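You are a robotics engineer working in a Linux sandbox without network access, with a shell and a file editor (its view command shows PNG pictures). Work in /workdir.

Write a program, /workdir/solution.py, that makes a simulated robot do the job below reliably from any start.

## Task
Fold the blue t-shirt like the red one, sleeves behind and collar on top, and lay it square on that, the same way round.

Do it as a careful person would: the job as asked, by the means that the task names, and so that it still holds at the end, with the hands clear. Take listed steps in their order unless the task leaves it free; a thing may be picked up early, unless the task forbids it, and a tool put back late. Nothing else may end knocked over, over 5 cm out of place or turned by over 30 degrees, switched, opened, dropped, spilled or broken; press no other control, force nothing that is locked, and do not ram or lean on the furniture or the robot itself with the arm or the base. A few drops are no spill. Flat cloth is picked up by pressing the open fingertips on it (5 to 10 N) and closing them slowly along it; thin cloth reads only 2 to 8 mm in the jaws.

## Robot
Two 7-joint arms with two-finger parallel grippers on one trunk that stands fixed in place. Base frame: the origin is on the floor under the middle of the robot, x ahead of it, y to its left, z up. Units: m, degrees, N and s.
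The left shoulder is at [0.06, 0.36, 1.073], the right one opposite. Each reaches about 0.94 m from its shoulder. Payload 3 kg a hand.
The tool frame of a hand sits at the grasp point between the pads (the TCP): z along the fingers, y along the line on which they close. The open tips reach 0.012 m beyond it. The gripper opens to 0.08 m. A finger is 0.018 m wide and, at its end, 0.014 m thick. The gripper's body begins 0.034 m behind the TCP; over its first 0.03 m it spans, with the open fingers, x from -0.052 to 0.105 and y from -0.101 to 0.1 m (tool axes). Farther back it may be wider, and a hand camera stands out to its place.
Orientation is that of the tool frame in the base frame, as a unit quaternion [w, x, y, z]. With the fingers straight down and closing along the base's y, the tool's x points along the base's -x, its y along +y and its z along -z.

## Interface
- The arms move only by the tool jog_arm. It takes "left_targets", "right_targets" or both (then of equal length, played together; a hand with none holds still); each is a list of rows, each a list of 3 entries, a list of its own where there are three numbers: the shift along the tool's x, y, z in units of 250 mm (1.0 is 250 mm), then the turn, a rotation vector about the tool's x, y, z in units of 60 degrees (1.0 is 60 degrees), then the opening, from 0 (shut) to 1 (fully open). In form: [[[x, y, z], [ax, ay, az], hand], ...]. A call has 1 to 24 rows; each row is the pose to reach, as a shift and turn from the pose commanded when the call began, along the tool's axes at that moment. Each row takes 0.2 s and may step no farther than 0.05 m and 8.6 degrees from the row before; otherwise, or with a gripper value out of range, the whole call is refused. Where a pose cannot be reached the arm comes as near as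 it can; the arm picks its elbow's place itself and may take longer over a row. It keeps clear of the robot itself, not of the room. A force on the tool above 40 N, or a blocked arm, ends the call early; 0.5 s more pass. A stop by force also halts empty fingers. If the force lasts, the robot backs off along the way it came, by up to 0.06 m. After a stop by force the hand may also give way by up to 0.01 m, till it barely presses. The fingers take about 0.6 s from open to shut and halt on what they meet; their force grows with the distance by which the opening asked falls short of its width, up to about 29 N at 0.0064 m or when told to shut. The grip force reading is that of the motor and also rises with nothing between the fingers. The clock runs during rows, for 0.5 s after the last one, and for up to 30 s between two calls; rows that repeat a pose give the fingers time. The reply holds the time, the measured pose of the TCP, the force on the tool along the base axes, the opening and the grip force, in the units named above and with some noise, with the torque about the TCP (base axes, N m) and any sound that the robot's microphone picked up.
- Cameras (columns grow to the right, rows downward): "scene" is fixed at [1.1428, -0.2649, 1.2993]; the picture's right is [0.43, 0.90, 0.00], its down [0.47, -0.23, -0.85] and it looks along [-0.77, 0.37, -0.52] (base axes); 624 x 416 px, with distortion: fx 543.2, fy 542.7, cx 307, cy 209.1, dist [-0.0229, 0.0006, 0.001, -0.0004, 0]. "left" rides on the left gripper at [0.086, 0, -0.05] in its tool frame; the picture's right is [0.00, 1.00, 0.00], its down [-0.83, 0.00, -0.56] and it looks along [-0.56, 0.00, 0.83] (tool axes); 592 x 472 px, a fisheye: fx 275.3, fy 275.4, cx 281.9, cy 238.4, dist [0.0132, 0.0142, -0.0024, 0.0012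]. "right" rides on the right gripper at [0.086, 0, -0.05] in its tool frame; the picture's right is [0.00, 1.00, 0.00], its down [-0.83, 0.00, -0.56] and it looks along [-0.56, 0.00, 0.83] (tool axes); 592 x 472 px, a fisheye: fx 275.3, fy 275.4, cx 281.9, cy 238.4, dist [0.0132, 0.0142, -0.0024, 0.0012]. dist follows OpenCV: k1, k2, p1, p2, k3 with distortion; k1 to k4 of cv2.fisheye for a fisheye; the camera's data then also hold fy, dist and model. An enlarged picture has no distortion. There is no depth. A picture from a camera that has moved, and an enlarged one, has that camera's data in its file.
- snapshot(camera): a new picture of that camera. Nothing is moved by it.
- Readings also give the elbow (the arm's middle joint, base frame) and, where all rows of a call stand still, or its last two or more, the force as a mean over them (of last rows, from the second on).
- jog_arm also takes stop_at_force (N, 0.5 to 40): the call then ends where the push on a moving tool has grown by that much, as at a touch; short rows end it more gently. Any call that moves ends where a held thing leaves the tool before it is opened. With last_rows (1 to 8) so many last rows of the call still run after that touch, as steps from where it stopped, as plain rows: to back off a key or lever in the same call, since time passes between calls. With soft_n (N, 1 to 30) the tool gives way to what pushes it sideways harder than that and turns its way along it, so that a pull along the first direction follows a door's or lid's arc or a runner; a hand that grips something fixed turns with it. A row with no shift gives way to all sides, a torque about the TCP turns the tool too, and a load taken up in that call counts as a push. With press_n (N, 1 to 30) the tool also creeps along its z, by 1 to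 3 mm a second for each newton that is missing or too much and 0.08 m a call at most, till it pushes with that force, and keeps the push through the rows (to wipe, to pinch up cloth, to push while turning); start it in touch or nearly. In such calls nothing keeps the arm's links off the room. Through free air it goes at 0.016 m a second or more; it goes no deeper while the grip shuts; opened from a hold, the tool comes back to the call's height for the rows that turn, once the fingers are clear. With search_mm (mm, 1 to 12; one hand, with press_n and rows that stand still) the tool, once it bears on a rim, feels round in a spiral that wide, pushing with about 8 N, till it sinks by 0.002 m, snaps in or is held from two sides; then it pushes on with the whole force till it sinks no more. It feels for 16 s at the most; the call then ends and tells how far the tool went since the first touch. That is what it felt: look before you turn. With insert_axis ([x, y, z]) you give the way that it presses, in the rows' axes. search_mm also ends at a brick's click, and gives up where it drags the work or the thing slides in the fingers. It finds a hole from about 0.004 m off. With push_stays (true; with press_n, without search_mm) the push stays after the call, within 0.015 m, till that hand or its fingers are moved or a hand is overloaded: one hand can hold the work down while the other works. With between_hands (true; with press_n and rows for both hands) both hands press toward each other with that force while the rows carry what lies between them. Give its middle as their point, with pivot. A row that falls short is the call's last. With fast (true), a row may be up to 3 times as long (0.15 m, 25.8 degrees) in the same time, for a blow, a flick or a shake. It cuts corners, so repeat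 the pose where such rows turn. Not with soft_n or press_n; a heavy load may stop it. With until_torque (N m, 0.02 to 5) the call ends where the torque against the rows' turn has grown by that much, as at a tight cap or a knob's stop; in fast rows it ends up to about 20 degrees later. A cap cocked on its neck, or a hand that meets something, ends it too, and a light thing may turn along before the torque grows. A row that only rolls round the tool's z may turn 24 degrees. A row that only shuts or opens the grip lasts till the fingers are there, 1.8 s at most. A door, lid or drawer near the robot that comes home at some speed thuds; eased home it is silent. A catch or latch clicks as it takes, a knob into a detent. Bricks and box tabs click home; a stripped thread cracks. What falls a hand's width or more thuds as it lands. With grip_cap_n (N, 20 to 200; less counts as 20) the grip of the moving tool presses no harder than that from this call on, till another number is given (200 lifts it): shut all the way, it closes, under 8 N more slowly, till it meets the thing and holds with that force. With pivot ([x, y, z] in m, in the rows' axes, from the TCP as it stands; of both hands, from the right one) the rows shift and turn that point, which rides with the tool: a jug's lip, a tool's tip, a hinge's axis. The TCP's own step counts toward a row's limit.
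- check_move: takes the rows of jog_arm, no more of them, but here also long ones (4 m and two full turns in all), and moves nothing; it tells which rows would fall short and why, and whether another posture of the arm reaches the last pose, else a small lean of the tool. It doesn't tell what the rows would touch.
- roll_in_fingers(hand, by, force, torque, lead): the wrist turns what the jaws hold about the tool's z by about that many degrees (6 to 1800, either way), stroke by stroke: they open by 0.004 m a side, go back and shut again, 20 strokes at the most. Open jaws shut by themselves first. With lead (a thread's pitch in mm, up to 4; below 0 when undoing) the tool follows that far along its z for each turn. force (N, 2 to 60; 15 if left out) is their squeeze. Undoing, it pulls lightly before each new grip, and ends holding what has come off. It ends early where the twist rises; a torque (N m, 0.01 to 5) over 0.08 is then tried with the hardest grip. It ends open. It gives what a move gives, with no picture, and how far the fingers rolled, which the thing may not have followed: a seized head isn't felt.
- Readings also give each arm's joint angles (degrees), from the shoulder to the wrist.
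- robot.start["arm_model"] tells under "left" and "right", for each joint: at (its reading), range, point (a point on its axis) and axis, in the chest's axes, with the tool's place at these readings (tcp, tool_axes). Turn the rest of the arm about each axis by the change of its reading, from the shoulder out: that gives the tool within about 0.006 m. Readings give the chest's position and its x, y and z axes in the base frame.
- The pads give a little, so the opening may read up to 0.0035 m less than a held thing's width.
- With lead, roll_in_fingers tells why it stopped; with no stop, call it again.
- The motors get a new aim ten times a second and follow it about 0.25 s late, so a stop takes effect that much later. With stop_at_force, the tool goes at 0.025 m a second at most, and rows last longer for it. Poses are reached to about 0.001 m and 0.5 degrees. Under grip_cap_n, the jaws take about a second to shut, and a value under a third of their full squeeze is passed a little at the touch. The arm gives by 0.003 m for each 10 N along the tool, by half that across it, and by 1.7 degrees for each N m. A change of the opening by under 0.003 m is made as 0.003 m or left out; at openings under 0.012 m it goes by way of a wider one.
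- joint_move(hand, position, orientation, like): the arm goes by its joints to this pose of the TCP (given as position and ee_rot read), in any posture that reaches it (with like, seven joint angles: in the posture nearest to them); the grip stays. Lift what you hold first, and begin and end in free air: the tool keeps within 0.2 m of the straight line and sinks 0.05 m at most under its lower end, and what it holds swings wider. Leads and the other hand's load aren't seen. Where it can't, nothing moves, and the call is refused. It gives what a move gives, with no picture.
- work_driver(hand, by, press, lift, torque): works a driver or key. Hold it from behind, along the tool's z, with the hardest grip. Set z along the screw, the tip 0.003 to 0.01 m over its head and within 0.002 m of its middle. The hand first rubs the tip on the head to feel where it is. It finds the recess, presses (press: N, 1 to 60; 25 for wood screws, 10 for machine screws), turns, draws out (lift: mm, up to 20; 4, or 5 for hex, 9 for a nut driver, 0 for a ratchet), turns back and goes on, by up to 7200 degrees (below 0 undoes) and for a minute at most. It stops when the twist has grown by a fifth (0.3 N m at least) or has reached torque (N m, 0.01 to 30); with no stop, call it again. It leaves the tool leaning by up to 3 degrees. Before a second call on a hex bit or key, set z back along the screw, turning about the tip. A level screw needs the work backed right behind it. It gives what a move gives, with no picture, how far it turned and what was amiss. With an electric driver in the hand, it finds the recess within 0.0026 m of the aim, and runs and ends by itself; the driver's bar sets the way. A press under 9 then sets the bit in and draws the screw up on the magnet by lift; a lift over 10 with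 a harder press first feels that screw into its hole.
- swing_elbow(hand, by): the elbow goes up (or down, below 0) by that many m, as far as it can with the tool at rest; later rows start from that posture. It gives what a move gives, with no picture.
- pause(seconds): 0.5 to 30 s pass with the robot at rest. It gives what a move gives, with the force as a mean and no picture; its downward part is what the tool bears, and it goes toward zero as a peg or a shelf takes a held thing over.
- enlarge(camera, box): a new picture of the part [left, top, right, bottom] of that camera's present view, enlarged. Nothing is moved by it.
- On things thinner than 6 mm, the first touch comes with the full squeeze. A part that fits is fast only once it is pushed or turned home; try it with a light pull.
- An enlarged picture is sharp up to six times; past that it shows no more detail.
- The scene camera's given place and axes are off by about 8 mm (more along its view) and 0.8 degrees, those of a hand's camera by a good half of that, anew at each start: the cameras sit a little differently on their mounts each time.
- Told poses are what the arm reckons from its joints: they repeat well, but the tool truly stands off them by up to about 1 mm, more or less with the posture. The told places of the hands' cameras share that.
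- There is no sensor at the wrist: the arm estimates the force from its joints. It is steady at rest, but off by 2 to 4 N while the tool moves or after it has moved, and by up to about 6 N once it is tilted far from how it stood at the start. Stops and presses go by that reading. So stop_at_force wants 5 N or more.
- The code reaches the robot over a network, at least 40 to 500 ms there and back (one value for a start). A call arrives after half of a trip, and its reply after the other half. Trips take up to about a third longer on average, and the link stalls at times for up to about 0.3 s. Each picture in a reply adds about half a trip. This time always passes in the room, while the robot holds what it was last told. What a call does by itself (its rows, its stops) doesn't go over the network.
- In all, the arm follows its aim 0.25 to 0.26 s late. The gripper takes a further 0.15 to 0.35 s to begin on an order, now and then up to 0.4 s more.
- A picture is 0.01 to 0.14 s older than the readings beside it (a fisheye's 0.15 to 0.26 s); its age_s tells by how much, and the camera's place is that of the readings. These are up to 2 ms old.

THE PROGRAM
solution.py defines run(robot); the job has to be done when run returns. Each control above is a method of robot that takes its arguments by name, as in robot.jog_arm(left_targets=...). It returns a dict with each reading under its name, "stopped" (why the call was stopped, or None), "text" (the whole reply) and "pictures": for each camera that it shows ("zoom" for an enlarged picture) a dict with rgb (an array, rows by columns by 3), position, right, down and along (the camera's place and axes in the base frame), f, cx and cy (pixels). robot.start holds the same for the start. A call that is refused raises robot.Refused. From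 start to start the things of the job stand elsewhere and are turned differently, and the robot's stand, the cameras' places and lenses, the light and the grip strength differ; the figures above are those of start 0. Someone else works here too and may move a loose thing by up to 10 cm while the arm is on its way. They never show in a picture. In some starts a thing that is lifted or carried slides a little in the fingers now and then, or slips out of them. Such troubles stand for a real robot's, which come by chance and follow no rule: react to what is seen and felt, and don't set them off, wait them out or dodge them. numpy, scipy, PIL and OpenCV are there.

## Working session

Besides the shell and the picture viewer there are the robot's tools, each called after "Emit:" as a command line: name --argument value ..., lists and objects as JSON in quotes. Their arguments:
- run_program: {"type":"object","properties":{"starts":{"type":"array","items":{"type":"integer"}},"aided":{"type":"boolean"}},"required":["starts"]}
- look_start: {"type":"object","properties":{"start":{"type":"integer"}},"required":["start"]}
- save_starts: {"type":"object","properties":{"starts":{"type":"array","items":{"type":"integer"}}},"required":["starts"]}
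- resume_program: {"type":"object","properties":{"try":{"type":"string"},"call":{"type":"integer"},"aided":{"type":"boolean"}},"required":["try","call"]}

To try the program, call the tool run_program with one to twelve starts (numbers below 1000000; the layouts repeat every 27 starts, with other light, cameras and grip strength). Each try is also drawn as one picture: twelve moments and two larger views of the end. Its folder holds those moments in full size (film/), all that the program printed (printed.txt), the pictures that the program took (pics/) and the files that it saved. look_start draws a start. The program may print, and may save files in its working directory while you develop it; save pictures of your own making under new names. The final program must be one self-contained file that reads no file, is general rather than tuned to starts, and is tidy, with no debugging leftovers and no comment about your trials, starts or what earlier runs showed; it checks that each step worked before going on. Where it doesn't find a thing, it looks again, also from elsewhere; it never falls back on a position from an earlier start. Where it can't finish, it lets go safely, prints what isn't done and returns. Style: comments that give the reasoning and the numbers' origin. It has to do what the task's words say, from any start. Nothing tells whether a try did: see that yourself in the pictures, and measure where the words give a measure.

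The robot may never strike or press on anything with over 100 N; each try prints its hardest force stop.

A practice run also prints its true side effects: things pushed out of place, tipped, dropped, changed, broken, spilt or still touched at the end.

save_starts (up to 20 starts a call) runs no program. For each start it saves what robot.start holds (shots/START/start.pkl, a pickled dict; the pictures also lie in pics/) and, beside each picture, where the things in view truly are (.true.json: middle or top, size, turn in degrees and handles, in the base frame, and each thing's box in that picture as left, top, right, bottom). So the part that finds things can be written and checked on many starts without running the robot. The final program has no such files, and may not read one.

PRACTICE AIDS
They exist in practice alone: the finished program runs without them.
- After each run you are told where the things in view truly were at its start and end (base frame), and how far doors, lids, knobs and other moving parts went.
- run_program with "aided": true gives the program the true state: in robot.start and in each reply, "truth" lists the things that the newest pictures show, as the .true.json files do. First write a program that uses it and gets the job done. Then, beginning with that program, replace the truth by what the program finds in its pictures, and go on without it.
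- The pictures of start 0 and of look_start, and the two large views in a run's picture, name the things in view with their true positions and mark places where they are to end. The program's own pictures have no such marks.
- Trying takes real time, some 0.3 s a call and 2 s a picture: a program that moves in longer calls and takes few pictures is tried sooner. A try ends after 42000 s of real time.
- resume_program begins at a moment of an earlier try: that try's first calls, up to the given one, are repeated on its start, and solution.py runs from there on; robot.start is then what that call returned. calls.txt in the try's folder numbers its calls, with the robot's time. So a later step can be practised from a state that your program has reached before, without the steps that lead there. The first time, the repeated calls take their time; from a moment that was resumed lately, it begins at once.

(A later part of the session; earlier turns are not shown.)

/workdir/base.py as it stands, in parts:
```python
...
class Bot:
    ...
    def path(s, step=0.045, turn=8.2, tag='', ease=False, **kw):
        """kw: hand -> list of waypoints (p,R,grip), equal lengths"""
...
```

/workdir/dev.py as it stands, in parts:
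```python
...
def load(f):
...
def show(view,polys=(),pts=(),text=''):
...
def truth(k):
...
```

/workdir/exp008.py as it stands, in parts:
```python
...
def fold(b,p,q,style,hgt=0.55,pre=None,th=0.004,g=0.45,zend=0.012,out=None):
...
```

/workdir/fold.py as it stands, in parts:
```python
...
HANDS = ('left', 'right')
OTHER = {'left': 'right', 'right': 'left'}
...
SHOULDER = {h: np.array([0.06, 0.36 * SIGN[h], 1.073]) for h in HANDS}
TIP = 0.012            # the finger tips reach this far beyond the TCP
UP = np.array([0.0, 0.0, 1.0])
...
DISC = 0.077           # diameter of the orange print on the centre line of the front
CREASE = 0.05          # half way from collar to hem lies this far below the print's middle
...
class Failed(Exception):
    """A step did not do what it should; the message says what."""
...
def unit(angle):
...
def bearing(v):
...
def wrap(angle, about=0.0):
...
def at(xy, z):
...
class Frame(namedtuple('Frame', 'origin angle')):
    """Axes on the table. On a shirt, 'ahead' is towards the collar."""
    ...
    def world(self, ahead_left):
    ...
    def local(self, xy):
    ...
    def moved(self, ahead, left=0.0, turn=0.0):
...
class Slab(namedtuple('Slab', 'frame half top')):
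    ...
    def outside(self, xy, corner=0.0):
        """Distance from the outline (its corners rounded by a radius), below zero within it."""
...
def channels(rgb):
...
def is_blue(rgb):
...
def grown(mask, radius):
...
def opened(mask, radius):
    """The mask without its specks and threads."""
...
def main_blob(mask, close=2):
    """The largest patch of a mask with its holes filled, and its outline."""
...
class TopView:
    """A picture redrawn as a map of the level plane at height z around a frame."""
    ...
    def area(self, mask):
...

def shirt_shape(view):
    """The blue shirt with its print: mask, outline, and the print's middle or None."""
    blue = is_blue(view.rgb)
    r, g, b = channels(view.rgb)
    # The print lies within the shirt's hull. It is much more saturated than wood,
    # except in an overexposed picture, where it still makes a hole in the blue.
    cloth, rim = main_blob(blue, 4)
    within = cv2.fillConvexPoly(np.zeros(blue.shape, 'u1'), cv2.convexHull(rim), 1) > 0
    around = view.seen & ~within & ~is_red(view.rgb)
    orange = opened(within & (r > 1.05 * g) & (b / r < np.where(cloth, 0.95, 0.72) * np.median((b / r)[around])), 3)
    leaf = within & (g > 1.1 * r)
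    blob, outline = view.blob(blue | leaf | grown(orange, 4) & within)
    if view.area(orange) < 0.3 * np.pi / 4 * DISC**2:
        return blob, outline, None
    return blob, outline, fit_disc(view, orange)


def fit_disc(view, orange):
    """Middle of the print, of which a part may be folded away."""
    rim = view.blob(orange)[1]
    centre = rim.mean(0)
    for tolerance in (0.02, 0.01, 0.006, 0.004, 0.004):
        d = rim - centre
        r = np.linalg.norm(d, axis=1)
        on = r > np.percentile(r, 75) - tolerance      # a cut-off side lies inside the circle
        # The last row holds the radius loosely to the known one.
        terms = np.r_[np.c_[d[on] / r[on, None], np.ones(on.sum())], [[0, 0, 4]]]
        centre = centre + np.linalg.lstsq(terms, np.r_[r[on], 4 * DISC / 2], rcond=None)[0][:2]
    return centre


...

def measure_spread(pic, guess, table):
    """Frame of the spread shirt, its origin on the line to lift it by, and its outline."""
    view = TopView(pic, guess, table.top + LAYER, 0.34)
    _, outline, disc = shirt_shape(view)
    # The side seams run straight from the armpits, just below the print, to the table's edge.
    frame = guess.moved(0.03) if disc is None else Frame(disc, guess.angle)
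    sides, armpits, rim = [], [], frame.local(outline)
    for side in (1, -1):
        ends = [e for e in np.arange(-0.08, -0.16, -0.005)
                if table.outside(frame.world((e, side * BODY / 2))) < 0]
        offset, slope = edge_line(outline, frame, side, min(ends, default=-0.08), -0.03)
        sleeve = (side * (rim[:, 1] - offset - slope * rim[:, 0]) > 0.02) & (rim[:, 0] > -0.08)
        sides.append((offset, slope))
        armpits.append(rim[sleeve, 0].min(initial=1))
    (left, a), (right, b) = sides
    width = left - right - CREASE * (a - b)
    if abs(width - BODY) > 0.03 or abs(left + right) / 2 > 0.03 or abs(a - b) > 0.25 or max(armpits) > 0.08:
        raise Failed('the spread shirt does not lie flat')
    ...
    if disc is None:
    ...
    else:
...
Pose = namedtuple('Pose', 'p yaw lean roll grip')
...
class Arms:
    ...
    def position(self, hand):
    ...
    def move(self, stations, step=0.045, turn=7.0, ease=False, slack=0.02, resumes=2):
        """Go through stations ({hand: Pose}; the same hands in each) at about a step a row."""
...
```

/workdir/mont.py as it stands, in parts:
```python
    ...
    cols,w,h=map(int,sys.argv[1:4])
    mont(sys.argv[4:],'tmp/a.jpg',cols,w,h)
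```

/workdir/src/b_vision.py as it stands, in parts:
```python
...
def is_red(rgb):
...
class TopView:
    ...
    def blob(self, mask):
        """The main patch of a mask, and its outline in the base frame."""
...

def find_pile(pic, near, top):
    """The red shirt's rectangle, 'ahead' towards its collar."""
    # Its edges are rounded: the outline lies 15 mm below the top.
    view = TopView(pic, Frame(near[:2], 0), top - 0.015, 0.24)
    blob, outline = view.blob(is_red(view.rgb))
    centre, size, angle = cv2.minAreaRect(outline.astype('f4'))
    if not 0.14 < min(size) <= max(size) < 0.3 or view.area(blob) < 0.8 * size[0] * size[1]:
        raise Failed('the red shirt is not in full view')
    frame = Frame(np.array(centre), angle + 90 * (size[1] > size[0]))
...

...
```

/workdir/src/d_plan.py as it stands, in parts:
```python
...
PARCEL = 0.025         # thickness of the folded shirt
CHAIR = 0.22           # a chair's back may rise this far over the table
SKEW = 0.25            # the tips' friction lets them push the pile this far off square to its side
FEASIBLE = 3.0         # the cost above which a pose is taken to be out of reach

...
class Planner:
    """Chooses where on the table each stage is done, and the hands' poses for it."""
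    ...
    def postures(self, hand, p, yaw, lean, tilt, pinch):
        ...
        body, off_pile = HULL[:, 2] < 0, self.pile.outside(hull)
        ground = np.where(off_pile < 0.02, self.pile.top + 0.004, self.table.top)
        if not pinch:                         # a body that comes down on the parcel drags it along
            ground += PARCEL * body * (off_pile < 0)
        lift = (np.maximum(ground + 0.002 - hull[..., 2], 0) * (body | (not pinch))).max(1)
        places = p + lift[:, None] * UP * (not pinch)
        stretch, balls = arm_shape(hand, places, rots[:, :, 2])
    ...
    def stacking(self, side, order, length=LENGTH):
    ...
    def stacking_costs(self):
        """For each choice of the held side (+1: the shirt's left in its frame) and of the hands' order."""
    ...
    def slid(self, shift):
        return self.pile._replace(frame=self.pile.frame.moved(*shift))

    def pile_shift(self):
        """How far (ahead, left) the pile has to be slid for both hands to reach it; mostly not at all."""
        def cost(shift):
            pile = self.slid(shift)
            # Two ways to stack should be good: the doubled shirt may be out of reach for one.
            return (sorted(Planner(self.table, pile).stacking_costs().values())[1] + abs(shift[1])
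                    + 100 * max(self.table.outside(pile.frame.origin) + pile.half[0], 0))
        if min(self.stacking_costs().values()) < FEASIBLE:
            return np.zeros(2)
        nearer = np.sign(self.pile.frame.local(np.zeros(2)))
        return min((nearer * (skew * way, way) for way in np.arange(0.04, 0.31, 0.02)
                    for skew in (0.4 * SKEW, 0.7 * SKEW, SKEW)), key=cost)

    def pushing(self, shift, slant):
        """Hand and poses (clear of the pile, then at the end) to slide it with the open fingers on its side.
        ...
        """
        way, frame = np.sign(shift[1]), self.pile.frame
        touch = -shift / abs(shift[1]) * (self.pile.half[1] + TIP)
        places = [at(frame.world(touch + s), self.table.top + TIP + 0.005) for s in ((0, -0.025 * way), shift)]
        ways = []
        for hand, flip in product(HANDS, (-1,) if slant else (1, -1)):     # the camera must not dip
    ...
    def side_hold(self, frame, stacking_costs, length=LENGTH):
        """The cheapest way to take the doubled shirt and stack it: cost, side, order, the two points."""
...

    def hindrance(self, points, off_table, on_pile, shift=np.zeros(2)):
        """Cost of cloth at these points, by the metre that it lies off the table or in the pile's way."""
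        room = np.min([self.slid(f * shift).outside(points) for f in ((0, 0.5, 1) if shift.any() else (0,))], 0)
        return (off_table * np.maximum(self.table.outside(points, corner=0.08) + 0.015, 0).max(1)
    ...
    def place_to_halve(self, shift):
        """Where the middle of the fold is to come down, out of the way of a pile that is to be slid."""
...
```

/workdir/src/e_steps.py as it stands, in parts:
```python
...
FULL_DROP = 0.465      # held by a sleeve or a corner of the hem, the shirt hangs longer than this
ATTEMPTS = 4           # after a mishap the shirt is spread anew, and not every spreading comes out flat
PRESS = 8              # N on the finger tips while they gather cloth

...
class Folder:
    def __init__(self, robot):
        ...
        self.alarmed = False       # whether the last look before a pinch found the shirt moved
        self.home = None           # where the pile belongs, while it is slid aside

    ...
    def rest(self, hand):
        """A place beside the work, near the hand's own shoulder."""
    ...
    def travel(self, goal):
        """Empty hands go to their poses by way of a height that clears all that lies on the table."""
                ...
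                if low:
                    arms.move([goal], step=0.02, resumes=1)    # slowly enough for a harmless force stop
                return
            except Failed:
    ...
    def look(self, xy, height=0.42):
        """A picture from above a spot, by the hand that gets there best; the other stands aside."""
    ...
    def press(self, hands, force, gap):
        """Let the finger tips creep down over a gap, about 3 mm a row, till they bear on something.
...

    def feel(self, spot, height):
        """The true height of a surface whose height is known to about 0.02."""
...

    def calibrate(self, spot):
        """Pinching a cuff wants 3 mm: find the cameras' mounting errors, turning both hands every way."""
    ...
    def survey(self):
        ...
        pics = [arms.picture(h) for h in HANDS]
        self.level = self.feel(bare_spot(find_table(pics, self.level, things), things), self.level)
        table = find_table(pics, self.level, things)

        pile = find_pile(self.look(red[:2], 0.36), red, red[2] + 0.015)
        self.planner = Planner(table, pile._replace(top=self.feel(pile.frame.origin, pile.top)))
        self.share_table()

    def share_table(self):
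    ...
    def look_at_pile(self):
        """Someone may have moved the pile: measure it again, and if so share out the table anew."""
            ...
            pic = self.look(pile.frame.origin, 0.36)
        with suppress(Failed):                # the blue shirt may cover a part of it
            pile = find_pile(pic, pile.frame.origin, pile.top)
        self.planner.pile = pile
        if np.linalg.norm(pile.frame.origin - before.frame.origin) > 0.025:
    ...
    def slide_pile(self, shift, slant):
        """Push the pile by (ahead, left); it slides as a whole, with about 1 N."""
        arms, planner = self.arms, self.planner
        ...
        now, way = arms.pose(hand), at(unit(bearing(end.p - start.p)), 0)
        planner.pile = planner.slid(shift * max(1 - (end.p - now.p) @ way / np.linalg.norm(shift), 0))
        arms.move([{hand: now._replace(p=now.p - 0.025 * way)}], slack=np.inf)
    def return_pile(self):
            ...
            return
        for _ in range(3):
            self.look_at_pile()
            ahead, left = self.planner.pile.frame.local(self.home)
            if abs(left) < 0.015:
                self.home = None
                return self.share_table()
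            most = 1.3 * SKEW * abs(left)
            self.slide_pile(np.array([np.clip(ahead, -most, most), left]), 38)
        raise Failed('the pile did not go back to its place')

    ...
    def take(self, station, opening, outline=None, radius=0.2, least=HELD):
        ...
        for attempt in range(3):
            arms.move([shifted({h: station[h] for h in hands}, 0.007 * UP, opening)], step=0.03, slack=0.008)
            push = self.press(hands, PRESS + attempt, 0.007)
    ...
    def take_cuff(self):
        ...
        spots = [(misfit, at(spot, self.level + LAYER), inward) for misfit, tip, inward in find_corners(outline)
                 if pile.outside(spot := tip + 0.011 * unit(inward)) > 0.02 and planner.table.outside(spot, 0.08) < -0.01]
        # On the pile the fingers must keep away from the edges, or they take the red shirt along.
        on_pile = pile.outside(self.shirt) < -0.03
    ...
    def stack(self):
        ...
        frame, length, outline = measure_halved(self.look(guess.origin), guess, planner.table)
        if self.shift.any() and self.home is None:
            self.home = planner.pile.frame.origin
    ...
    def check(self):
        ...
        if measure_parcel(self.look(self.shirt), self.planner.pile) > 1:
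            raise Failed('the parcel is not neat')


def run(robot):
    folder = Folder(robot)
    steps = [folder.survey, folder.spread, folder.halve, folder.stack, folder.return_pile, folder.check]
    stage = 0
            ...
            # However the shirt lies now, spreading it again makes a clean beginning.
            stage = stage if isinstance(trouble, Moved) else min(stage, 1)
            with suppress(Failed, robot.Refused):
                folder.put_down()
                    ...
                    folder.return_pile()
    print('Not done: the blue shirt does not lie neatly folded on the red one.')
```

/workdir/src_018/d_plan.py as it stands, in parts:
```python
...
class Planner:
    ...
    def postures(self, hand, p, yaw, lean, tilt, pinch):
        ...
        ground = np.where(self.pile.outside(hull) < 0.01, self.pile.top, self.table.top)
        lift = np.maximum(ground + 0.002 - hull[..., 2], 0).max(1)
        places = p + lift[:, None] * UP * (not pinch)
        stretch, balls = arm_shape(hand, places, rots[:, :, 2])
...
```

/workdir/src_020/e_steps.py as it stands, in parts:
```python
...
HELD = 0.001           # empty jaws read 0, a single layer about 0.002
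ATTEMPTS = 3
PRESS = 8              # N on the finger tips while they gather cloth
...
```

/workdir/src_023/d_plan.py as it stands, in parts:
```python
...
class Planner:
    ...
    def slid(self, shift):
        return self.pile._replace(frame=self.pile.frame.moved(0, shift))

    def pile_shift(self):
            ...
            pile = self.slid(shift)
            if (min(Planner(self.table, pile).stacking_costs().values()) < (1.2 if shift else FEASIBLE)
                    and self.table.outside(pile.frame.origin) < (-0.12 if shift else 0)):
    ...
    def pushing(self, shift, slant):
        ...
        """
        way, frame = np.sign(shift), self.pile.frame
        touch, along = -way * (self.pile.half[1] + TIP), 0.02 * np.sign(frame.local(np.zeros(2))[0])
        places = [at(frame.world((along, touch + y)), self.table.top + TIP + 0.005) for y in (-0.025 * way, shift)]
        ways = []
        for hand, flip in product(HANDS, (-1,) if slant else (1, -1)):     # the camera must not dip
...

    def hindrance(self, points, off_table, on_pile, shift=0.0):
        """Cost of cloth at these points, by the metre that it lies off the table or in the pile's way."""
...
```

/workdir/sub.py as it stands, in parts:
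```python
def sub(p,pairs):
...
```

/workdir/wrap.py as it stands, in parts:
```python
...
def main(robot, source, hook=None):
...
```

```bash
cd /workdir; cp -r src src_026b; python3 - <<'E'
from sub import sub
sub('src/d_plan.py',[
("""        ground = np.where(off_pile < 0.02, self.pile.top + 0.004, self.table.top)
""","""        ground = np.where(off_pile < np.where(body, 0.02, 0.009), self.pile.top + 0.004, self.table.top)
"""),
("""        lift = (np.maximum(ground + 0.002 - hull[..., 2], 0) * (body | (not pinch))).max(1)
""","""        lift = np.maximum(ground + 0.002 - hull[..., 2], 0).max(1)
"""),
("""SKEW = 0.25            # the tips' friction lets them push the pile this far off square to its side
""",""),
("self.pile.frame.moved(*shift))","self.pile.frame.moved(0, shift))"),
(("    def pile_shift(self):","    def pushing("),'''    def pile_shift(self):
        """How far to its left the pile has to be slid for both hands to reach it; mostly not at all."""
        def cost(shift):
            pile = self.slid(shift)
            # Two ways to stack should be good: the doubled shirt may be out of reach for one.
            return (sorted(Planner(self.table, pile).stacking_costs().values())[1] + abs(shift)
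                    + 100 * max(self.table.outside(pile.frame.origin) + pile.half[0], 0))
        if min(self.stacking_costs().values()) < FEASIBLE:
            return 0.0
        return min(0.02 * np.arange(-15, 16), key=cost)

'''),
("""        way, frame = np.sign(shift[1]), self.pile.frame
        touch = -shift / abs(shift[1]) * (self.pile.half[1] + TIP)
        places = [at(frame.world(touch + s), self.table.top + TIP + 0.005) for s in ((0, -0.025 * way), shift)]
""","""        way, frame = np.sign(shift), self.pile.frame
        touch = -way * (self.pile.half[1] + TIP)
        places = [at(frame.world((0, touch + s)), self.table.top + TIP + 0.005) for s in (-0.025 * way, shift)]
"""),
("on_pile, shift=np.zeros(2)):","on_pile, shift=0.0):"),
("if shift.any() else","if shift else"),
])
sub('src/e_steps.py',[
("""                    arms.move([goal], step=0.02, resumes=1)    # slowly enough for a harmless force stop
""","""                    arms.move([goal], step=GENTLY, resumes=1)
"""),
("PRESS = 8 ","GENTLY = 0.008         # a row's step near things: a force stop comes 0.25 s late and adds 3 N for each mm\nPRESS = 8 "),
(("    def feel(self, spot, height):","    def calibrate("),'''    def feel(self, spot, highest):
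        """The height of what lies at a spot, by touch. Pictures can be 0.03 out, so begin well above it."""
        hand = min(HANDS, key=lambda h: np.linalg.norm(spot - SHOULDER[h][:2]))
        over = Pose(at(spot, highest + TIP), bearing(spot - SHOULDER[hand][:2]), 0, 0, 0.5)
        self.travel({hand: over, OTHER[hand]: self.rest(OTHER[hand])})
        self.press([hand], 6, 0.06)
        return self.arms.position(hand)[2] - TIP

'''),
("things), things), self.level)\n","things), things), self.level + 0.07)\n"),
("""        pile = find_pile(self.look(red[:2], 0.36), red, red[2] + 0.015)
        self.planner = Planner(table, pile._replace(top=self.feel(pile.frame.origin, pile.top)))
""","""        pic = self.look(red[:2], 0.36)
        top = self.feel(find_pile(pic, red, self.level + 2 * PARCEL).frame.origin, self.level + 0.11)
        if top < self.level + PARCEL / 2:
            raise Failed('the pile is not where it was seen')
        self.planner = Planner(table, find_pile(pic, red, top))
"""),
("""        with suppress(Failed):                # the blue shirt may cover a part of it
            pile = find_pile(pic, pile.frame.origin, pile.top)
""","""        with suppress(Failed):                # the blue shirt may spoil its outline
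            if self.parcel:
                pile = pile._replace(frame=find_pile(pic, pile.frame.origin, pile.top + PARCEL, is_blue).frame)
            else:
                pile = find_pile(pic, pile.frame.origin, pile.top)
"""),
("""        self.home = None           # where""","""        self.parcel = False        # whether the shirt lies neatly on the pile, and hides it
        self.home = None           # where"""),
('''        """Push the pile by (ahead, left); it slides as a whole, with about 1 N."""''','''        """Push the pile to its left (below zero: right); it slides as a whole, with about 1 N."""'''),
("@ way / np.linalg.norm(shift), 0))","@ way / abs(shift), 0))"),
(("        for _ in range(3):\n            self.look_at_pile()","        raise Failed('the pile did not go back"),'''        for _ in range(3):
            self.look_at_pile()
            shift = self.planner.pile.frame.local(self.home)[1]
            if abs(shift) < 0.015:
                self.home = None
                return self.share_table()
            self.slide_pile(shift, 38)
'''),
("if self.shift.any() and self.home is None:","if self.shift and self.home is None:"),
("0.007 * UP, opening)], step=0.03, slack=0.008)","0.007 * UP, opening)], step=GENTLY, slack=0.008)"),
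("""                 if pile.outside(spot := tip + 0.011 * unit(inward)) > 0.02 and planner.table.outside(spot, 0.08) < -0.01]
""","""                 if planner.table.outside(spot := tip + 0.011 * unit(inward), corner=0.08) < -0.01]
"""),
])
sub('src/b_vision.py',[('''def find_pile(pic, near, top):
    """The red shirt's rectangle, 'ahead' towards its collar."""''','''def find_pile(pic, near, top, colour=is_red):
    """The rectangle of the pile's top shirt, 'ahead' towards its collar."""'''),
("    blob, outline = view.blob(is_red(view.rgb))\n    centre","    blob, outline = view.blob(colour(view.rgb))\n    centre"),
("'the red shirt is not in full view'","'the pile is not in full view'")])
E
cat > t22.py <<'E'
from dev import *
st=pickle.load(open('runs/023_start115/state.pkl','rb')); P0=st['planner']
pile=P0.pile._replace(frame=F.Frame(np.array([0.780,0.404]),-6.0))
P=F.Planner(P0.table,pile); print('shift',P.pile_shift())
for sh in (-0.24,-0.26,-0.28,-0.3):
    Q=F.Planner(P.table,P.slid(sh)); sc=Q.stacking_costs()
    c,fr=P.place_to_halve(sh); h=Q.side_hold(fr.moved(0.01),sc)
    print(sh,{k:round(float(v),2) for k,v in sc.items() if v<4},round(c,2),fr.origin.round(3),fr.angle,round(h[0],2),h[1:3],[[(int(q.lean),int(q.roll),round(float(q.p[2]),3)) for q in s.values()] for s in Q.stacking(*h[1:3])[1][-2:]])
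E
python3 t22.py
```

```text
shift -0.3
-0.24 {(1, -1): 1.41, (-1, -1): 1.24} 2.87 [ 0.699 -0.221] 67.5 1.47 (1, -1) [[(-7, 40, 0.843), (0, 15, 0.843)], [(-7, 30, 0.799), (14, 30, 0.812)]]
-0.26 {(1, -1): 1.23, (-1, -1): 0.97} 2.77 [ 0.714 -0.236] 75.0 1.29 (1, -1) [[(-7, 40, 0.843), (5, 15, 0.843)], [(-7, 35, 0.801), (14, 25, 0.802)]]
-0.28 {(1, -1): 1.1, (-1, -1): 0.97} 2.82 [ 0.699 -0.236] 75.0 1.16 (1, -1) [[(-7, 40, 0.843), (-7, 10, 0.843)], [(-7, 40, 0.803), (14, 20, 0.795)]]
-0.3 {(1, -1): 1.05, (-1, -1): 0.93} 3.42 [ 0.699 -0.251] 75.0 1.11 (1, -1) [[(-7, 45, 0.843), (5, 10, 0.843)], [(-7, 35, 0.801), (10, 20, 0.795)]]
```

```bash
cd /workdir; python3 - <<'E'
from sub import sub
sub('src/d_plan.py',[("0.02 * np.arange(-15, 16)","0.02 * np.arange(-14, 15)")])
sub('src/e_steps.py',[
("""            raise Failed('the parcel is not neat')
""","""            raise Failed('the parcel is not neat')
        self.parcel = True
"""),
("folder.stack, folder.return_pile, folder.check]","folder.stack, folder.check, folder.return_pile]"),
("""            stage = stage if isinstance(trouble, Moved) else min(stage, 1)
""","""            if not folder.parcel and not isinstance(trouble, Moved):
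                stage = min(stage, 1)
"""),
("""    print('Not done: the blue shirt does not lie neatly folded on the red one.')""",
"""    print('Not done:', 'the pile is not back in its place.' if folder.parcel
          else 'the blue shirt does not lie neatly folded on the red one.')"""),
("ATTEMPTS = 4 ","ATTEMPTS = 3 "),
])
E
python3 -c "import dev"; sed -n 79,83p runs/026_start343/calls.txt
cat > solution.py <<'E'
def run(robot):
    robot.snapshot(camera='right')
E
```

```text
79 141.9 s snapshot
80 143.9 s jog_arm
81 145.0 s jog_arm
82 147.2 s swing_elbow
83 148.8 s jog_arm
```

Emit:
resume_program --try "026_start343" --call 81 --aided true

```text
start 343: the program ran to its end; ended at 146 s after 1 calls; force stops 0; side effects: none; picture: runs/028_start343/film.png
truly, at the start (base frame, m): blue t-shirt middle [0.421, -0.431, 0.752], its own corners (two of the hem, then the upper outer ends) [[0.367, -0.444, 0.733], [0.426, -0.426, 0.732], [0.44, -0.499, 0.731], [0.401, -0.31, 0.732]], the middle of its top edge [0.473, -0.406, 0.732], 22% lying open; folded red t-shirt middle [0.542, -0.147, 0.761], turned -82.0 degrees; folded white t-shirt middle [0.55, -0.139, 0.74], turned -83.0 degrees
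truly, at the end (base frame, m): blue t-shirt middle [0.444, -0.449, 0.736], its own corners (two of the hem, then the upper outer ends) [[0.246, -0.317, 0.695], [0.254, -0.62, 0.717], [0.546, -0.679, 0.731], [0.54, -0.211, 0.786]], the middle of its top edge [0.461, -0.435, 0.732], 72% lying open; folded red t-shirt middle [0.541, -0.147, 0.761], turned -82.0 degrees; folded white t-shirt middle [0.55, -0.14, 0.74], turned -83.0 degrees
```

```bash
cd /workdir; ls runs/028_start343/pics | tail -6; cat > t32.py <<'E'
from dev import *
import re
st=pickle.load(open('runs/026_start343/state.pkl','rb')); P=st['planner']; g=st['places'][0].moved(-0.1)
fs=sorted(glob.glob('runs/028_start343/pics/*right.png')); f=[x for x in fs if '097' in x] or fs[-1:]; p=load(f[0]); print(f,p['position'])
src=open('fold.py').read().replace("    width = left - right - CREASE * (a - b)\n","    width = left - right - CREASE * (a - b); print(disc,width,left,right,a,b,armpits)\n")
G={}; exec(src,G)
try: G['measure_spread'](p,g,P.table)
except Exception as e: print(e)
v=F.TopView(p,g,0.735,0.34); _,o,d=F.shirt_shape(v)
cv2.imwrite('tmp/a.jpg',show(v,[(o,(0,255,255))]))
E
python3 t32.py
```

```text
103_right.json
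103_right.png
['runs/028_start343/pics/103_right.png'] [ 0.4347 -0.4297  1.1469]
[ 0.49052604 -0.22916036] 0.3103630952380956 -0.059756307822859484 -0.3716074982990504 0.08333333333333333 0.05357142857142659 [np.float64(-0.03502603699873452), np.float64(0.025973963001265477)]
the spread shirt does not lie flat
```

View /workdir/tmp/a.jpg

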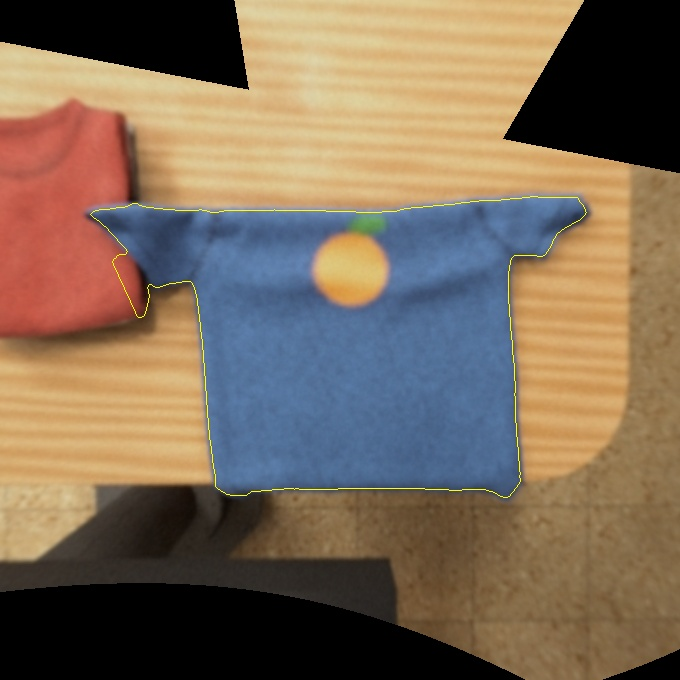

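```bash
cd /workdir; cp runs/028_start343/pics/103_right.* tmp/; cat > t33.py <<'E'
from dev import *
st=pickle.load(open('runs/026_start343/state.pkl','rb')); P=st['planner']; g=st['places'][0].moved(-0.1)
view=F.TopView(load('tmp/103_right.png'),g,0.735,0.34)
blue=F.is_blue(view.rgb); r,g_,b=F.channels(view.rgb); cloth,rim=F.main_blob(blue,4)
within=cv2.fillConvexPoly(np.zeros(blue.shape,'u1'),cv2.convexHull(rim),1)>0
around=view.seen&~within&~F.is_red(view.rgb)
print('around',np.percentile((b/r)[around],[10,50,90]))
c=np.array([0.34-0.270,0.34-0.351]); m=np.linalg.norm(view.local-c,axis=-1)<0.033
print('disc b/r',np.percentile((b/r)[m],[10,50,90]),'r/g',np.percentile((r/g_)[m],[10,50,90]),'in cloth',cloth[m].mean(),view.rgb[m].mean(0))
print('red',np.median((b/r)[F.is_red(view.rgb)]))
E
python3 t33.py; find runs -name "*.png" -path "*pics*" | wc -l; find runs -name "*.png" -path "*pics*" | sed 's/\/pics.*//' | sort | uniq -c | tr '\n' ' '
```

```text
around [0.50819671 0.57589287 0.70742357]
disc b/r [0.37229437 0.48034933 0.55458516] r/g [1.13406239 1.21276593 1.37453988] in cloth 0.0 [220.42941004 178.02289404 100.02113296]
red 0.41904762
1
      1 runs/028_start343 
```

```bash
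cd /workdir; cp fold.py tmp/fold_old.py; python3 - <<'E'
from sub import sub
sub('src/b_vision.py',[(("def shirt_shape(view):","def fit_disc("),'''def shirt_shape(view):
    """The blue shirt with its print: mask, outline, and the print's middle or None."""
    blue, red = is_blue(view.rgb), is_red(view.rgb)
    r, g, b = channels(view.rgb)
    # The print lies within the shirt's hull. It is much more saturated than wood, except in
    # an overexposed picture, where it still makes a hole or a narrow bay in the cloth.
    within = cv2.fillConvexPoly(np.zeros(blue.shape, 'u1'), cv2.convexHull(main_blob(blue, 4)[1]), 1) > 0
    cloth = blue | within & (g > 1.1 * r)     # with the print's green leaf
    warm = within & ~cloth & ~grown(red, 2) & (r > 1.2 * b)
    vivid = opened(warm & (b / r < 0.72 * np.median((b / r)[view.seen & ~within & ~red])), 3)
    orange, middle = vivid | opened(warm & main_blob(cloth & within, 20)[0], 3), None
    if orange.any() and view.area(disc := main_blob(orange)[0]) > 0.3 * np.pi / 4 * DISC**2:
        vivid, middle = vivid | disc, fit_disc(view, disc)
    return *view.blob(cloth | grown(vivid, 4) & within), middle


''')])
E
sed -i "s#fs=sorted.*f\[0\]); print#f='tmp/103_right.png'; p=load(f); print#" t32.py; python3 t32.py
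cat > t34.py <<'E'
from dev import *
G={}; exec(open('tmp/fold_old.py').read(),G)
out=[]
for d in sorted(glob.glob('shots/*')):
    k=int(d[6:]); b,r=truth(k)
    for h in F.HANDS:
        f=glob.glob(f'{d}/**/000_{h}.png',recursive=True)
        if not f: continue
        v=F.TopView(load(f[0]),F.Frame(np.array(b['centre'][:2]),0),0.735,0.3)
        try: o=G['shirt_shape'](v)
        except Exception: continue
        n=F.shirt_shape(v); diff=int((o[0]^n[0]).sum())
        out.append(diff)
        if diff>30 or (o[2] is None)!=(n[2] is None): print(k,h,diff,o[2],n[2])
print(len(out))
E
python3 t34.py
```

```text
tmp/103_right.png [ 0.4347 -0.4297  1.1469]
[ 0.50392119 -0.44309601] 0.3103317307692312 0.15556716700285836 -0.155966486843296 0.08653846153846154 0.062499999999998154 [np.float64(-0.01842119020193428), np.float64(0.012578809798065693)]
38 left 0 None [ 0.72223066 -0.02870954]
82
```

```bash
cd /workdir; sed -i 's/^ATTEMPTS = 3 /ATTEMPTS = 2 /' src/e_steps.py; python3 -c "import dev"; cat > solution.py <<'E'
import sys
sys.path.insert(0,'/workdir')
import wrap
def run(robot): wrap.main(robot,open('/workdir/fold.py').read())
E
python3 - <<'E'
# names used but not defined
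import ast,builtins,fold
t=ast.parse(open('/workdir/fold.py').read())
st={n.id for n in ast.walk(t) if isinstance(n,ast.Name) and not isinstance(n.ctx,ast.Load)}|{a.arg for a in ast.walk(t) if isinstance(a,ast.arg)}|{n.name for n in ast.walk(t) if isinstance(n,(ast.FunctionDef,ast.ClassDef,ast.ExceptHandler))}
ld={n.id for n in ast.walk(t) if isinstance(n,ast.Name) and isinstance(n.ctx,ast.Load)}
at={n.attr for n in ast.walk(t) if isinstance(n,ast.Attribute)}
print('undefined',ld-st-set(dir(fold))-set(dir(builtins))); print('unused',st-ld-at)
E
grep -n "shift" fold.py | cut -c1-140; cp -r src src_029
```

```text
undefined set()
unused {None, 'run', '__init__', '_'}
150:    """The picture with its camera shifted (error[:3]) and turned (error[3:], radians) in its own axes."""
871:    def slid(self, shift):
872:        return self.pile._replace(frame=self.pile.frame.moved(0, shift))
874:    def pile_shift(self):
876:        def cost(shift):
877:            pile = self.slid(shift)
879:            return (sorted(Planner(self.table, pile).stacking_costs().values())[1] + abs(shift)
885:    def pushing(self, shift, slant):
891:        way, frame = np.sign(shift), self.pile.frame
893:        places = [at(frame.world((0, touch + s)), self.table.top + TIP + 0.005) for s in (-0.025 * way, shift)]
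925:    def hindrance(self, points, off_table, on_pile, shift=0.0):
927:        room = np.min([self.slid(f * shift).outside(points) for f in ((0, 0.5, 1) if shift else (0,))], 0)
963:    def place_to_halve(self, shift):
965:        stacking_costs = Planner(self.table, self.slid(shift)).stacking_costs()
969:            lying = (self.hindrance(world(patch(0, 0.23, 0.11)), 60, 60, shift)
970:                     + self.hindrance(world(patch(0, 0.22, 0.16)), 10, 25, shift)
971:                     + self.hindrance(world(patch(0.04, 0.25, 0.2)), 3, 10, shift))
1008:def shifted(station, offset=0.0, grip=None):
1018:        self.shift = None          # how far the pile has to be slid for stacking
1173:        self.shift = self.planner.pile_shift()
1174:        self.places = self.planner.place_to_spread()[1], self.planner.place_to_halve(self.shift)[1]
1192:    def slide_pile(self, shift, slant):
1195:        hand, (start, end) = planner.pushing(shift, slant)
1199:        planner.pile = planner.slid(shift * max(1 - (end.p - now.p) @ way / abs(shift), 0))
1208:            shift = self.planner.pile.frame.local(self.home)[1]
1209:            if abs(shift) < 0.015:
1212:            self.slide_pile(shift, 38)
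1223:        hover = shifted(station, 0.08 * UP, opening)
1232:            arms.move([shifted({h: station[h] for h in hands}, 0.007 * UP, opening)], step=GENTLY, slack=0.008)
1239:            arms.move([shifted({h: station[h] for h in hands}, 0.025 * UP, opening)])
1468:        if self.shift and self.home is None:
1470:            self.slide_pile(self.shift, 0)
```

Emit:
run_program --starts '[439,466,493,451,447,437,444,454,456,449,450,453]' --aided true

```text
start 439: the program ran to its end; ended at 570 s after 304 calls; force stops 0; side effects: shirt pile was pushed out of place; picture: runs/029_start439/film.png
truly, at the start (base frame, m): blue t-shirt middle [0.717, 0.09, 0.752], its own corners (two of the hem, then the upper outer ends) [[0.67, 0.06, 0.733], [0.72, 0.097, 0.732], [0.758, 0.034, 0.731], [0.658, 0.198, 0.732]], the middle of its top edge [0.758, 0.131, 0.732], 22% lying open; folded red t-shirt middle [0.781, 0.405, 0.761], turned -97.0 degrees; folded white t-shirt middle [0.787, 0.399, 0.74], turned -98.0 degrees
truly, at the end (base frame, m): blue t-shirt middle [0.716, -0.034, 0.75], its own corners (two of the hem, then the upper outer ends) [[0.812, 0.219, 0.782], [0.601, 0.006, 0.732], [0.858, -0.242, 0.739], [0.551, 0.04, 0.689]], the middle of its top edge [0.669, -0.176, 0.732], 49% lying open; folded red t-shirt middle [0.783, 0.143, 0.761], turned -81.0 degrees; folded white t-shirt middle [0.755, 0.121, 0.74], turned -100.0 degrees

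start 466: the program ran to its end; ended at 341 s after 160 calls; force stops 1, the hardest at 40 N; side effects: none; picture: runs/029_start466/film.png
truly, at the start (base frame, m): blue t-shirt middle [0.717, 0.09, 0.752], its own corners (two of the hem, then the upper outer ends) [[0.67, 0.06, 0.733], [0.72, 0.097, 0.732], [0.758, 0.034, 0.731], [0.658, 0.198, 0.732]], the middle of its top edge [0.758, 0.131, 0.732], 22% lying open; folded red t-shirt middle [0.781, 0.405, 0.761], turned -97.0 degrees
truly, at the end (base frame, m): blue t-shirt middle [0.813, 0.393, 0.785], its own corners (two of the hem, then the upper outer ends) [[0.898, 0.397, 0.773], [0.895, 0.35, 0.773], [0.854, 0.389, 0.773], [0.829, 0.35, 0.793]], the middle of its top edge [0.925, 0.364, 0.773], 28% lying open; folded red t-shirt middle [0.819, 0.391, 0.761], turned -102.0 degrees; folded white t-shirt middle [0.825, 0.383, 0.74], turned -102.0 degrees

start 493: the program ran to its end; ended at 382 s after 189 calls; force stops 1, the hardest at 40 N; side effects: none; picture: runs/029_start493/film.png
truly, at the start (base frame, m): blue t-shirt middle [0.717, 0.09, 0.752], its own corners (two of the hem, then the upper outer ends) [[0.67, 0.06, 0.733], [0.72, 0.097, 0.732], [0.758, 0.034, 0.731], [0.658, 0.198, 0.732]], the middle of its top edge [0.758, 0.131, 0.732], 22% lying open; folded red t-shirt middle [0.781, 0.405, 0.761], turned -97.0 degrees; folded white t-shirt middle [0.787, 0.399, 0.74], turned -98.0 degrees
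truly, at the end (base frame, m): blue t-shirt middle [0.828, 0.412, 0.786], its own corners (two of the hem, then the upper outer ends) [[0.922, 0.421, 0.773], [0.919, 0.369, 0.773], [0.867, 0.401, 0.779], [0.834, 0.371, 0.796]], the middle of its top edge [0.933, 0.386, 0.78], 27% lying open

start 451: the program ran to its end; ended at 235 s after 121 calls; force stops 0; side effects: none; picture: runs/029_start451/film.png
truly, at the start (base frame, m): blue t-shirt middle [0.421, -0.431, 0.752], its own corners (two of the hem, then the upper outer ends) [[0.366, -0.444, 0.733], [0.426, -0.427, 0.732], [0.44, -0.499, 0.731], [0.401, -0.31, 0.732]], the middle of its top edge [0.473, -0.406, 0.732], 22% lying open; folded red t-shirt middle [0.542, -0.147, 0.761], turned -82.0 degrees; folded white t-shirt middle [0.55, -0.14, 0.74], turned -83.0 degrees
truly, at the end (base frame, m): blue t-shirt middle [0.534, -0.148, 0.785], its own corners (two of the hem, then the upper outer ends) [[0.619, -0.108, 0.773], [0.621, -0.143, 0.773], [0.555, -0.143, 0.772], [0.583, -0.174, 0.785]], the middle of its top edge [0.647, -0.138, 0.773], 28% lying open; folded red t-shirt middle [0.541, -0.148, 0.761], turned -82.0 degrees; folded white t-shirt middle [0.55, -0.14, 0.74], turned -83.0 degrees

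start 447: the program ran to its end; ended at 281 s after 128 calls; force stops 0; side effects: none; picture: runs/029_start447/film.png
truly, at the start (base frame, m): blue t-shirt middle [0.479, -0.429, 0.752], its own corners (two of the hem, then the upper outer ends) [[0.428, -0.45, 0.733], [0.484, -0.423, 0.732], [0.51, -0.492, 0.731], [0.44, -0.312, 0.732]], the middle of its top edge [0.527, -0.396, 0.732], 22% lying open; folded red t-shirt middle [0.494, -0.092, 0.761], turned -93.0 degrees; folded white t-shirt middle [0.501, -0.094, 0.74], turned -94.0 degrees
truly, at the end (base frame, m): blue t-shirt middle [0.485, -0.095, 0.785], its own corners (two of the hem, then the upper outer ends) [[0.569, -0.076, 0.773], [0.563, -0.128, 0.773], [0.51, -0.077, 0.772], [0.522, -0.136, 0.787]], the middle of its top edge [0.604, -0.103, 0.773], 30% lying open; folded red t-shirt middle [0.494, -0.092, 0.761], turned -93.0 degrees; folded white t-shirt middle [0.501, -0.094, 0.74], turned -94.0 degrees

start 437: the program ran to its end; ended at 252 s after 129 calls; force stops 0; side effects: none; picture: runs/029_start437/film.png
truly, at the start (base frame, m): blue t-shirt middle [0.446, -0.419, 0.752], its own corners (two of the hem, then the upper outer ends) [[0.39, -0.421, 0.733], [0.452, -0.415, 0.732], [0.452, -0.489, 0.731], [0.45, -0.296, 0.732]], the middle of its top edge [0.502, -0.404, 0.732], 22% lying open; folded red t-shirt middle [0.445, -0.12, 0.761], turned -99.0 degrees; folded white t-shirt middle [0.451, -0.127, 0.74], turned -100.0 degrees
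truly, at the end (base frame, m): blue t-shirt middle [0.43, -0.119, 0.787], its own corners (two of the hem, then the upper outer ends) [[0.502, -0.103, 0.783], [0.503, -0.126, 0.787], [0.458, -0.122, 0.772], [0.47, -0.153, 0.794]], the middle of its top edge [0.548, -0.149, 0.773], 28% lying open; folded red t-shirt middle [0.445, -0.12, 0.761], turned -99.0 degrees; folded white t-shirt middle [0.451, -0.127, 0.74], turned -100.0 degrees

start 444: the program ran to its end; ended at 277 s after 141 calls; force stops 0; side effects: none; picture: runs/029_start444/film.png
truly, at the start (base frame, m): blue t-shirt middle [0.719, -0.076, 0.752], its own corners (two of the hem, then the upper outer ends) [[0.683, -0.119, 0.733], [0.72, -0.069, 0.732], [0.774, -0.119, 0.731], [0.63, 0.009, 0.732]], the middle of its top edge [0.745, -0.025, 0.732], 22% lying open; folded red t-shirt middle [0.563, 0.093, 0.761], turned -46.0 degrees; folded white t-shirt middle [0.568, 0.097, 0.74], turned -47.0 degrees
truly, at the end (base frame, m): blue t-shirt middle [0.56, 0.086, 0.785], its own corners (two of the hem, then the upper outer ends) [[0.614, 0.163, 0.773], [0.63, 0.132, 0.773], [0.564, 0.123, 0.772], [0.599, 0.092, 0.784]], the middle of its top edge [0.64, 0.171, 0.773], 29% lying open; folded red t-shirt middle [0.563, 0.092, 0.761], turned -46.0 degrees; folded white t-shirt middle [0.568, 0.096, 0.74], turned -47.0 degrees

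start 454: the program ran to its end; ended at 257 s after 133 calls; force stops 0; side effects: none; picture: runs/029_start454/film.png
truly, at the start (base frame, m): blue t-shirt middle [0.659, -0.005, 0.752], its own corners (two of the hem, then the upper outer ends) [[0.631, -0.052, 0.733], [0.659, 0.002, 0.732], [0.721, -0.037, 0.731], [0.558, 0.065, 0.732]], the middle of its top edge [0.677, 0.05, 0.732], 22% lying open; folded red t-shirt middle [0.524, 0.224, 0.761], turned -26.0 degrees; folded white t-shirt middle [0.526, 0.232, 0.74], turned -27.0 degrees
truly, at the end (base frame, m): blue t-shirt middle [0.523, 0.218, 0.785], its own corners (two of the hem, then the upper outer ends) [[0.543, 0.306, 0.773], [0.569, 0.288, 0.773], [0.526, 0.255, 0.772], [0.574, 0.225, 0.788]], the middle of its top edge [0.569, 0.324, 0.773], 28% lying open; folded red t-shirt middle [0.524, 0.224, 0.761], turned -26.0 degrees; folded white t-shirt middle [0.525, 0.232, 0.74], turned -27.0 degrees

start 456: the program ran to its end; ended at 228 s after 124 calls; force stops 0; side effects: none; picture: runs/029_start456/film.png
truly, at the start (base frame, m): blue t-shirt middle [0.647, 0.007, 0.752], its own corners (two of the hem, then the upper outer ends) [[0.62, -0.042, 0.733], [0.647, 0.014, 0.732], [0.71, -0.023, 0.731], [0.543, 0.073, 0.732]], the middle of its top edge [0.662, 0.063, 0.732], 22% lying open; folded red t-shirt middle [0.517, 0.221, 0.761], turned -41.0 degrees; folded white t-shirt middle [0.52, 0.23, 0.74], turned -42.0 degrees
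truly, at the end (base frame, m): blue t-shirt middle [0.514, 0.211, 0.784], its own corners (two of the hem, then the upper outer ends) [[0.557, 0.291, 0.773], [0.592, 0.261, 0.773], [0.508, 0.25, 0.772], [0.568, 0.208, 0.784]], the middle of its top edge [0.586, 0.305, 0.773], 29% lying open; folded red t-shirt middle [0.516, 0.221, 0.761], turned -41.0 degrees; folded white t-shirt middle [0.52, 0.23, 0.74], turned -42.0 degrees

start 449: the program ran to its end; ended at 227 s after 125 calls; force stops 0; side effects: none; picture: runs/029_start449/film.png
truly, at the start (base frame, m): blue t-shirt middle [0.629, 0.071, 0.752], its own corners (two of the hem, then the upper outer ends) [[0.602, 0.023, 0.733], [0.629, 0.078, 0.732], [0.692, 0.041, 0.731], [0.525, 0.137, 0.732]], the middle of its top edge [0.645, 0.127, 0.732], 22% lying open; folded red t-shirt middle [0.461, 0.3, 0.761], turned -25.0 degrees; folded white t-shirt middle [0.463, 0.307, 0.74], turned -26.0 degrees
truly, at the end (base frame, m): blue t-shirt middle [0.455, 0.293, 0.783], its own corners (two of the hem, then the upper outer ends) [[0.47, 0.387, 0.773], [0.494, 0.361, 0.773], [0.454, 0.317, 0.772], [0.508, 0.311, 0.782]], the middle of its top edge [0.501, 0.403, 0.773], 29% lying open; folded red t-shirt middle [0.461, 0.3, 0.761], turned -25.0 degrees; folded white t-shirt middle [0.463, 0.307, 0.74], turned -26.0 degrees

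start 450: the program ran to its end; ended at 227 s after 120 calls; force stops 0; side effects: none; picture: runs/029_start450/film.png
truly, at the start (base frame, m): blue t-shirt middle [0.683, -0.067, 0.752], its own corners (two of the hem, then the upper outer ends) [[0.68, -0.122, 0.733], [0.68, -0.061, 0.732], [0.753, -0.067, 0.731], [0.561, -0.053, 0.732]], the middle of its top edge [0.673, -0.01, 0.732], 22% lying open; folded red t-shirt middle [0.482, 0.248, 0.761], turned -42.0 degrees; folded white t-shirt middle [0.486, 0.256, 0.74], turned -44.0 degrees
truly, at the end (base frame, m): blue t-shirt middle [0.474, 0.246, 0.786], its own corners (two of the hem, then the upper outer ends) [[0.522, 0.32, 0.776], [0.523, 0.316, 0.773], [0.498, 0.272, 0.772], [0.524, 0.232, 0.789]], the middle of its top edge [0.551, 0.327, 0.773], 26% lying open; folded red t-shirt middle [0.481, 0.248, 0.761], turned -43.0 degrees; folded white t-shirt middle [0.486, 0.256, 0.74], turned -44.0 degrees

start 453: the program ran to its end; ended at 260 s after 136 calls; force stops 0; side effects: none; picture: runs/029_start453/film.png
truly, at the start (base frame, m): blue t-shirt middle [0.623, -0.1, 0.752], its own corners (two of the hem, then the upper outer ends) [[0.602, -0.151, 0.733], [0.622, -0.093, 0.732], [0.689, -0.123, 0.731], [0.513, -0.044, 0.732]], the middle of its top edge [0.634, -0.043, 0.732], 22% lying open; folded red t-shirt middle [0.488, 0.189, 0.761], turned -38.0 degrees; folded white t-shirt middle [0.49, 0.2, 0.74], turned -39.0 degrees
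truly, at the end (base frame, m): blue t-shirt middle [0.485, 0.184, 0.784], its own corners (two of the hem, then the upper outer ends) [[0.525, 0.268, 0.774], [0.539, 0.234, 0.778], [0.496, 0.208, 0.772], [0.536, 0.189, 0.785]], the middle of its top edge [0.556, 0.273, 0.773], 28% lying open; folded red t-shirt middle [0.488, 0.189, 0.761], turned -38.0 degrees; folded white t-shirt middle [0.49, 0.199, 0.74], turned -39.0 degrees
```

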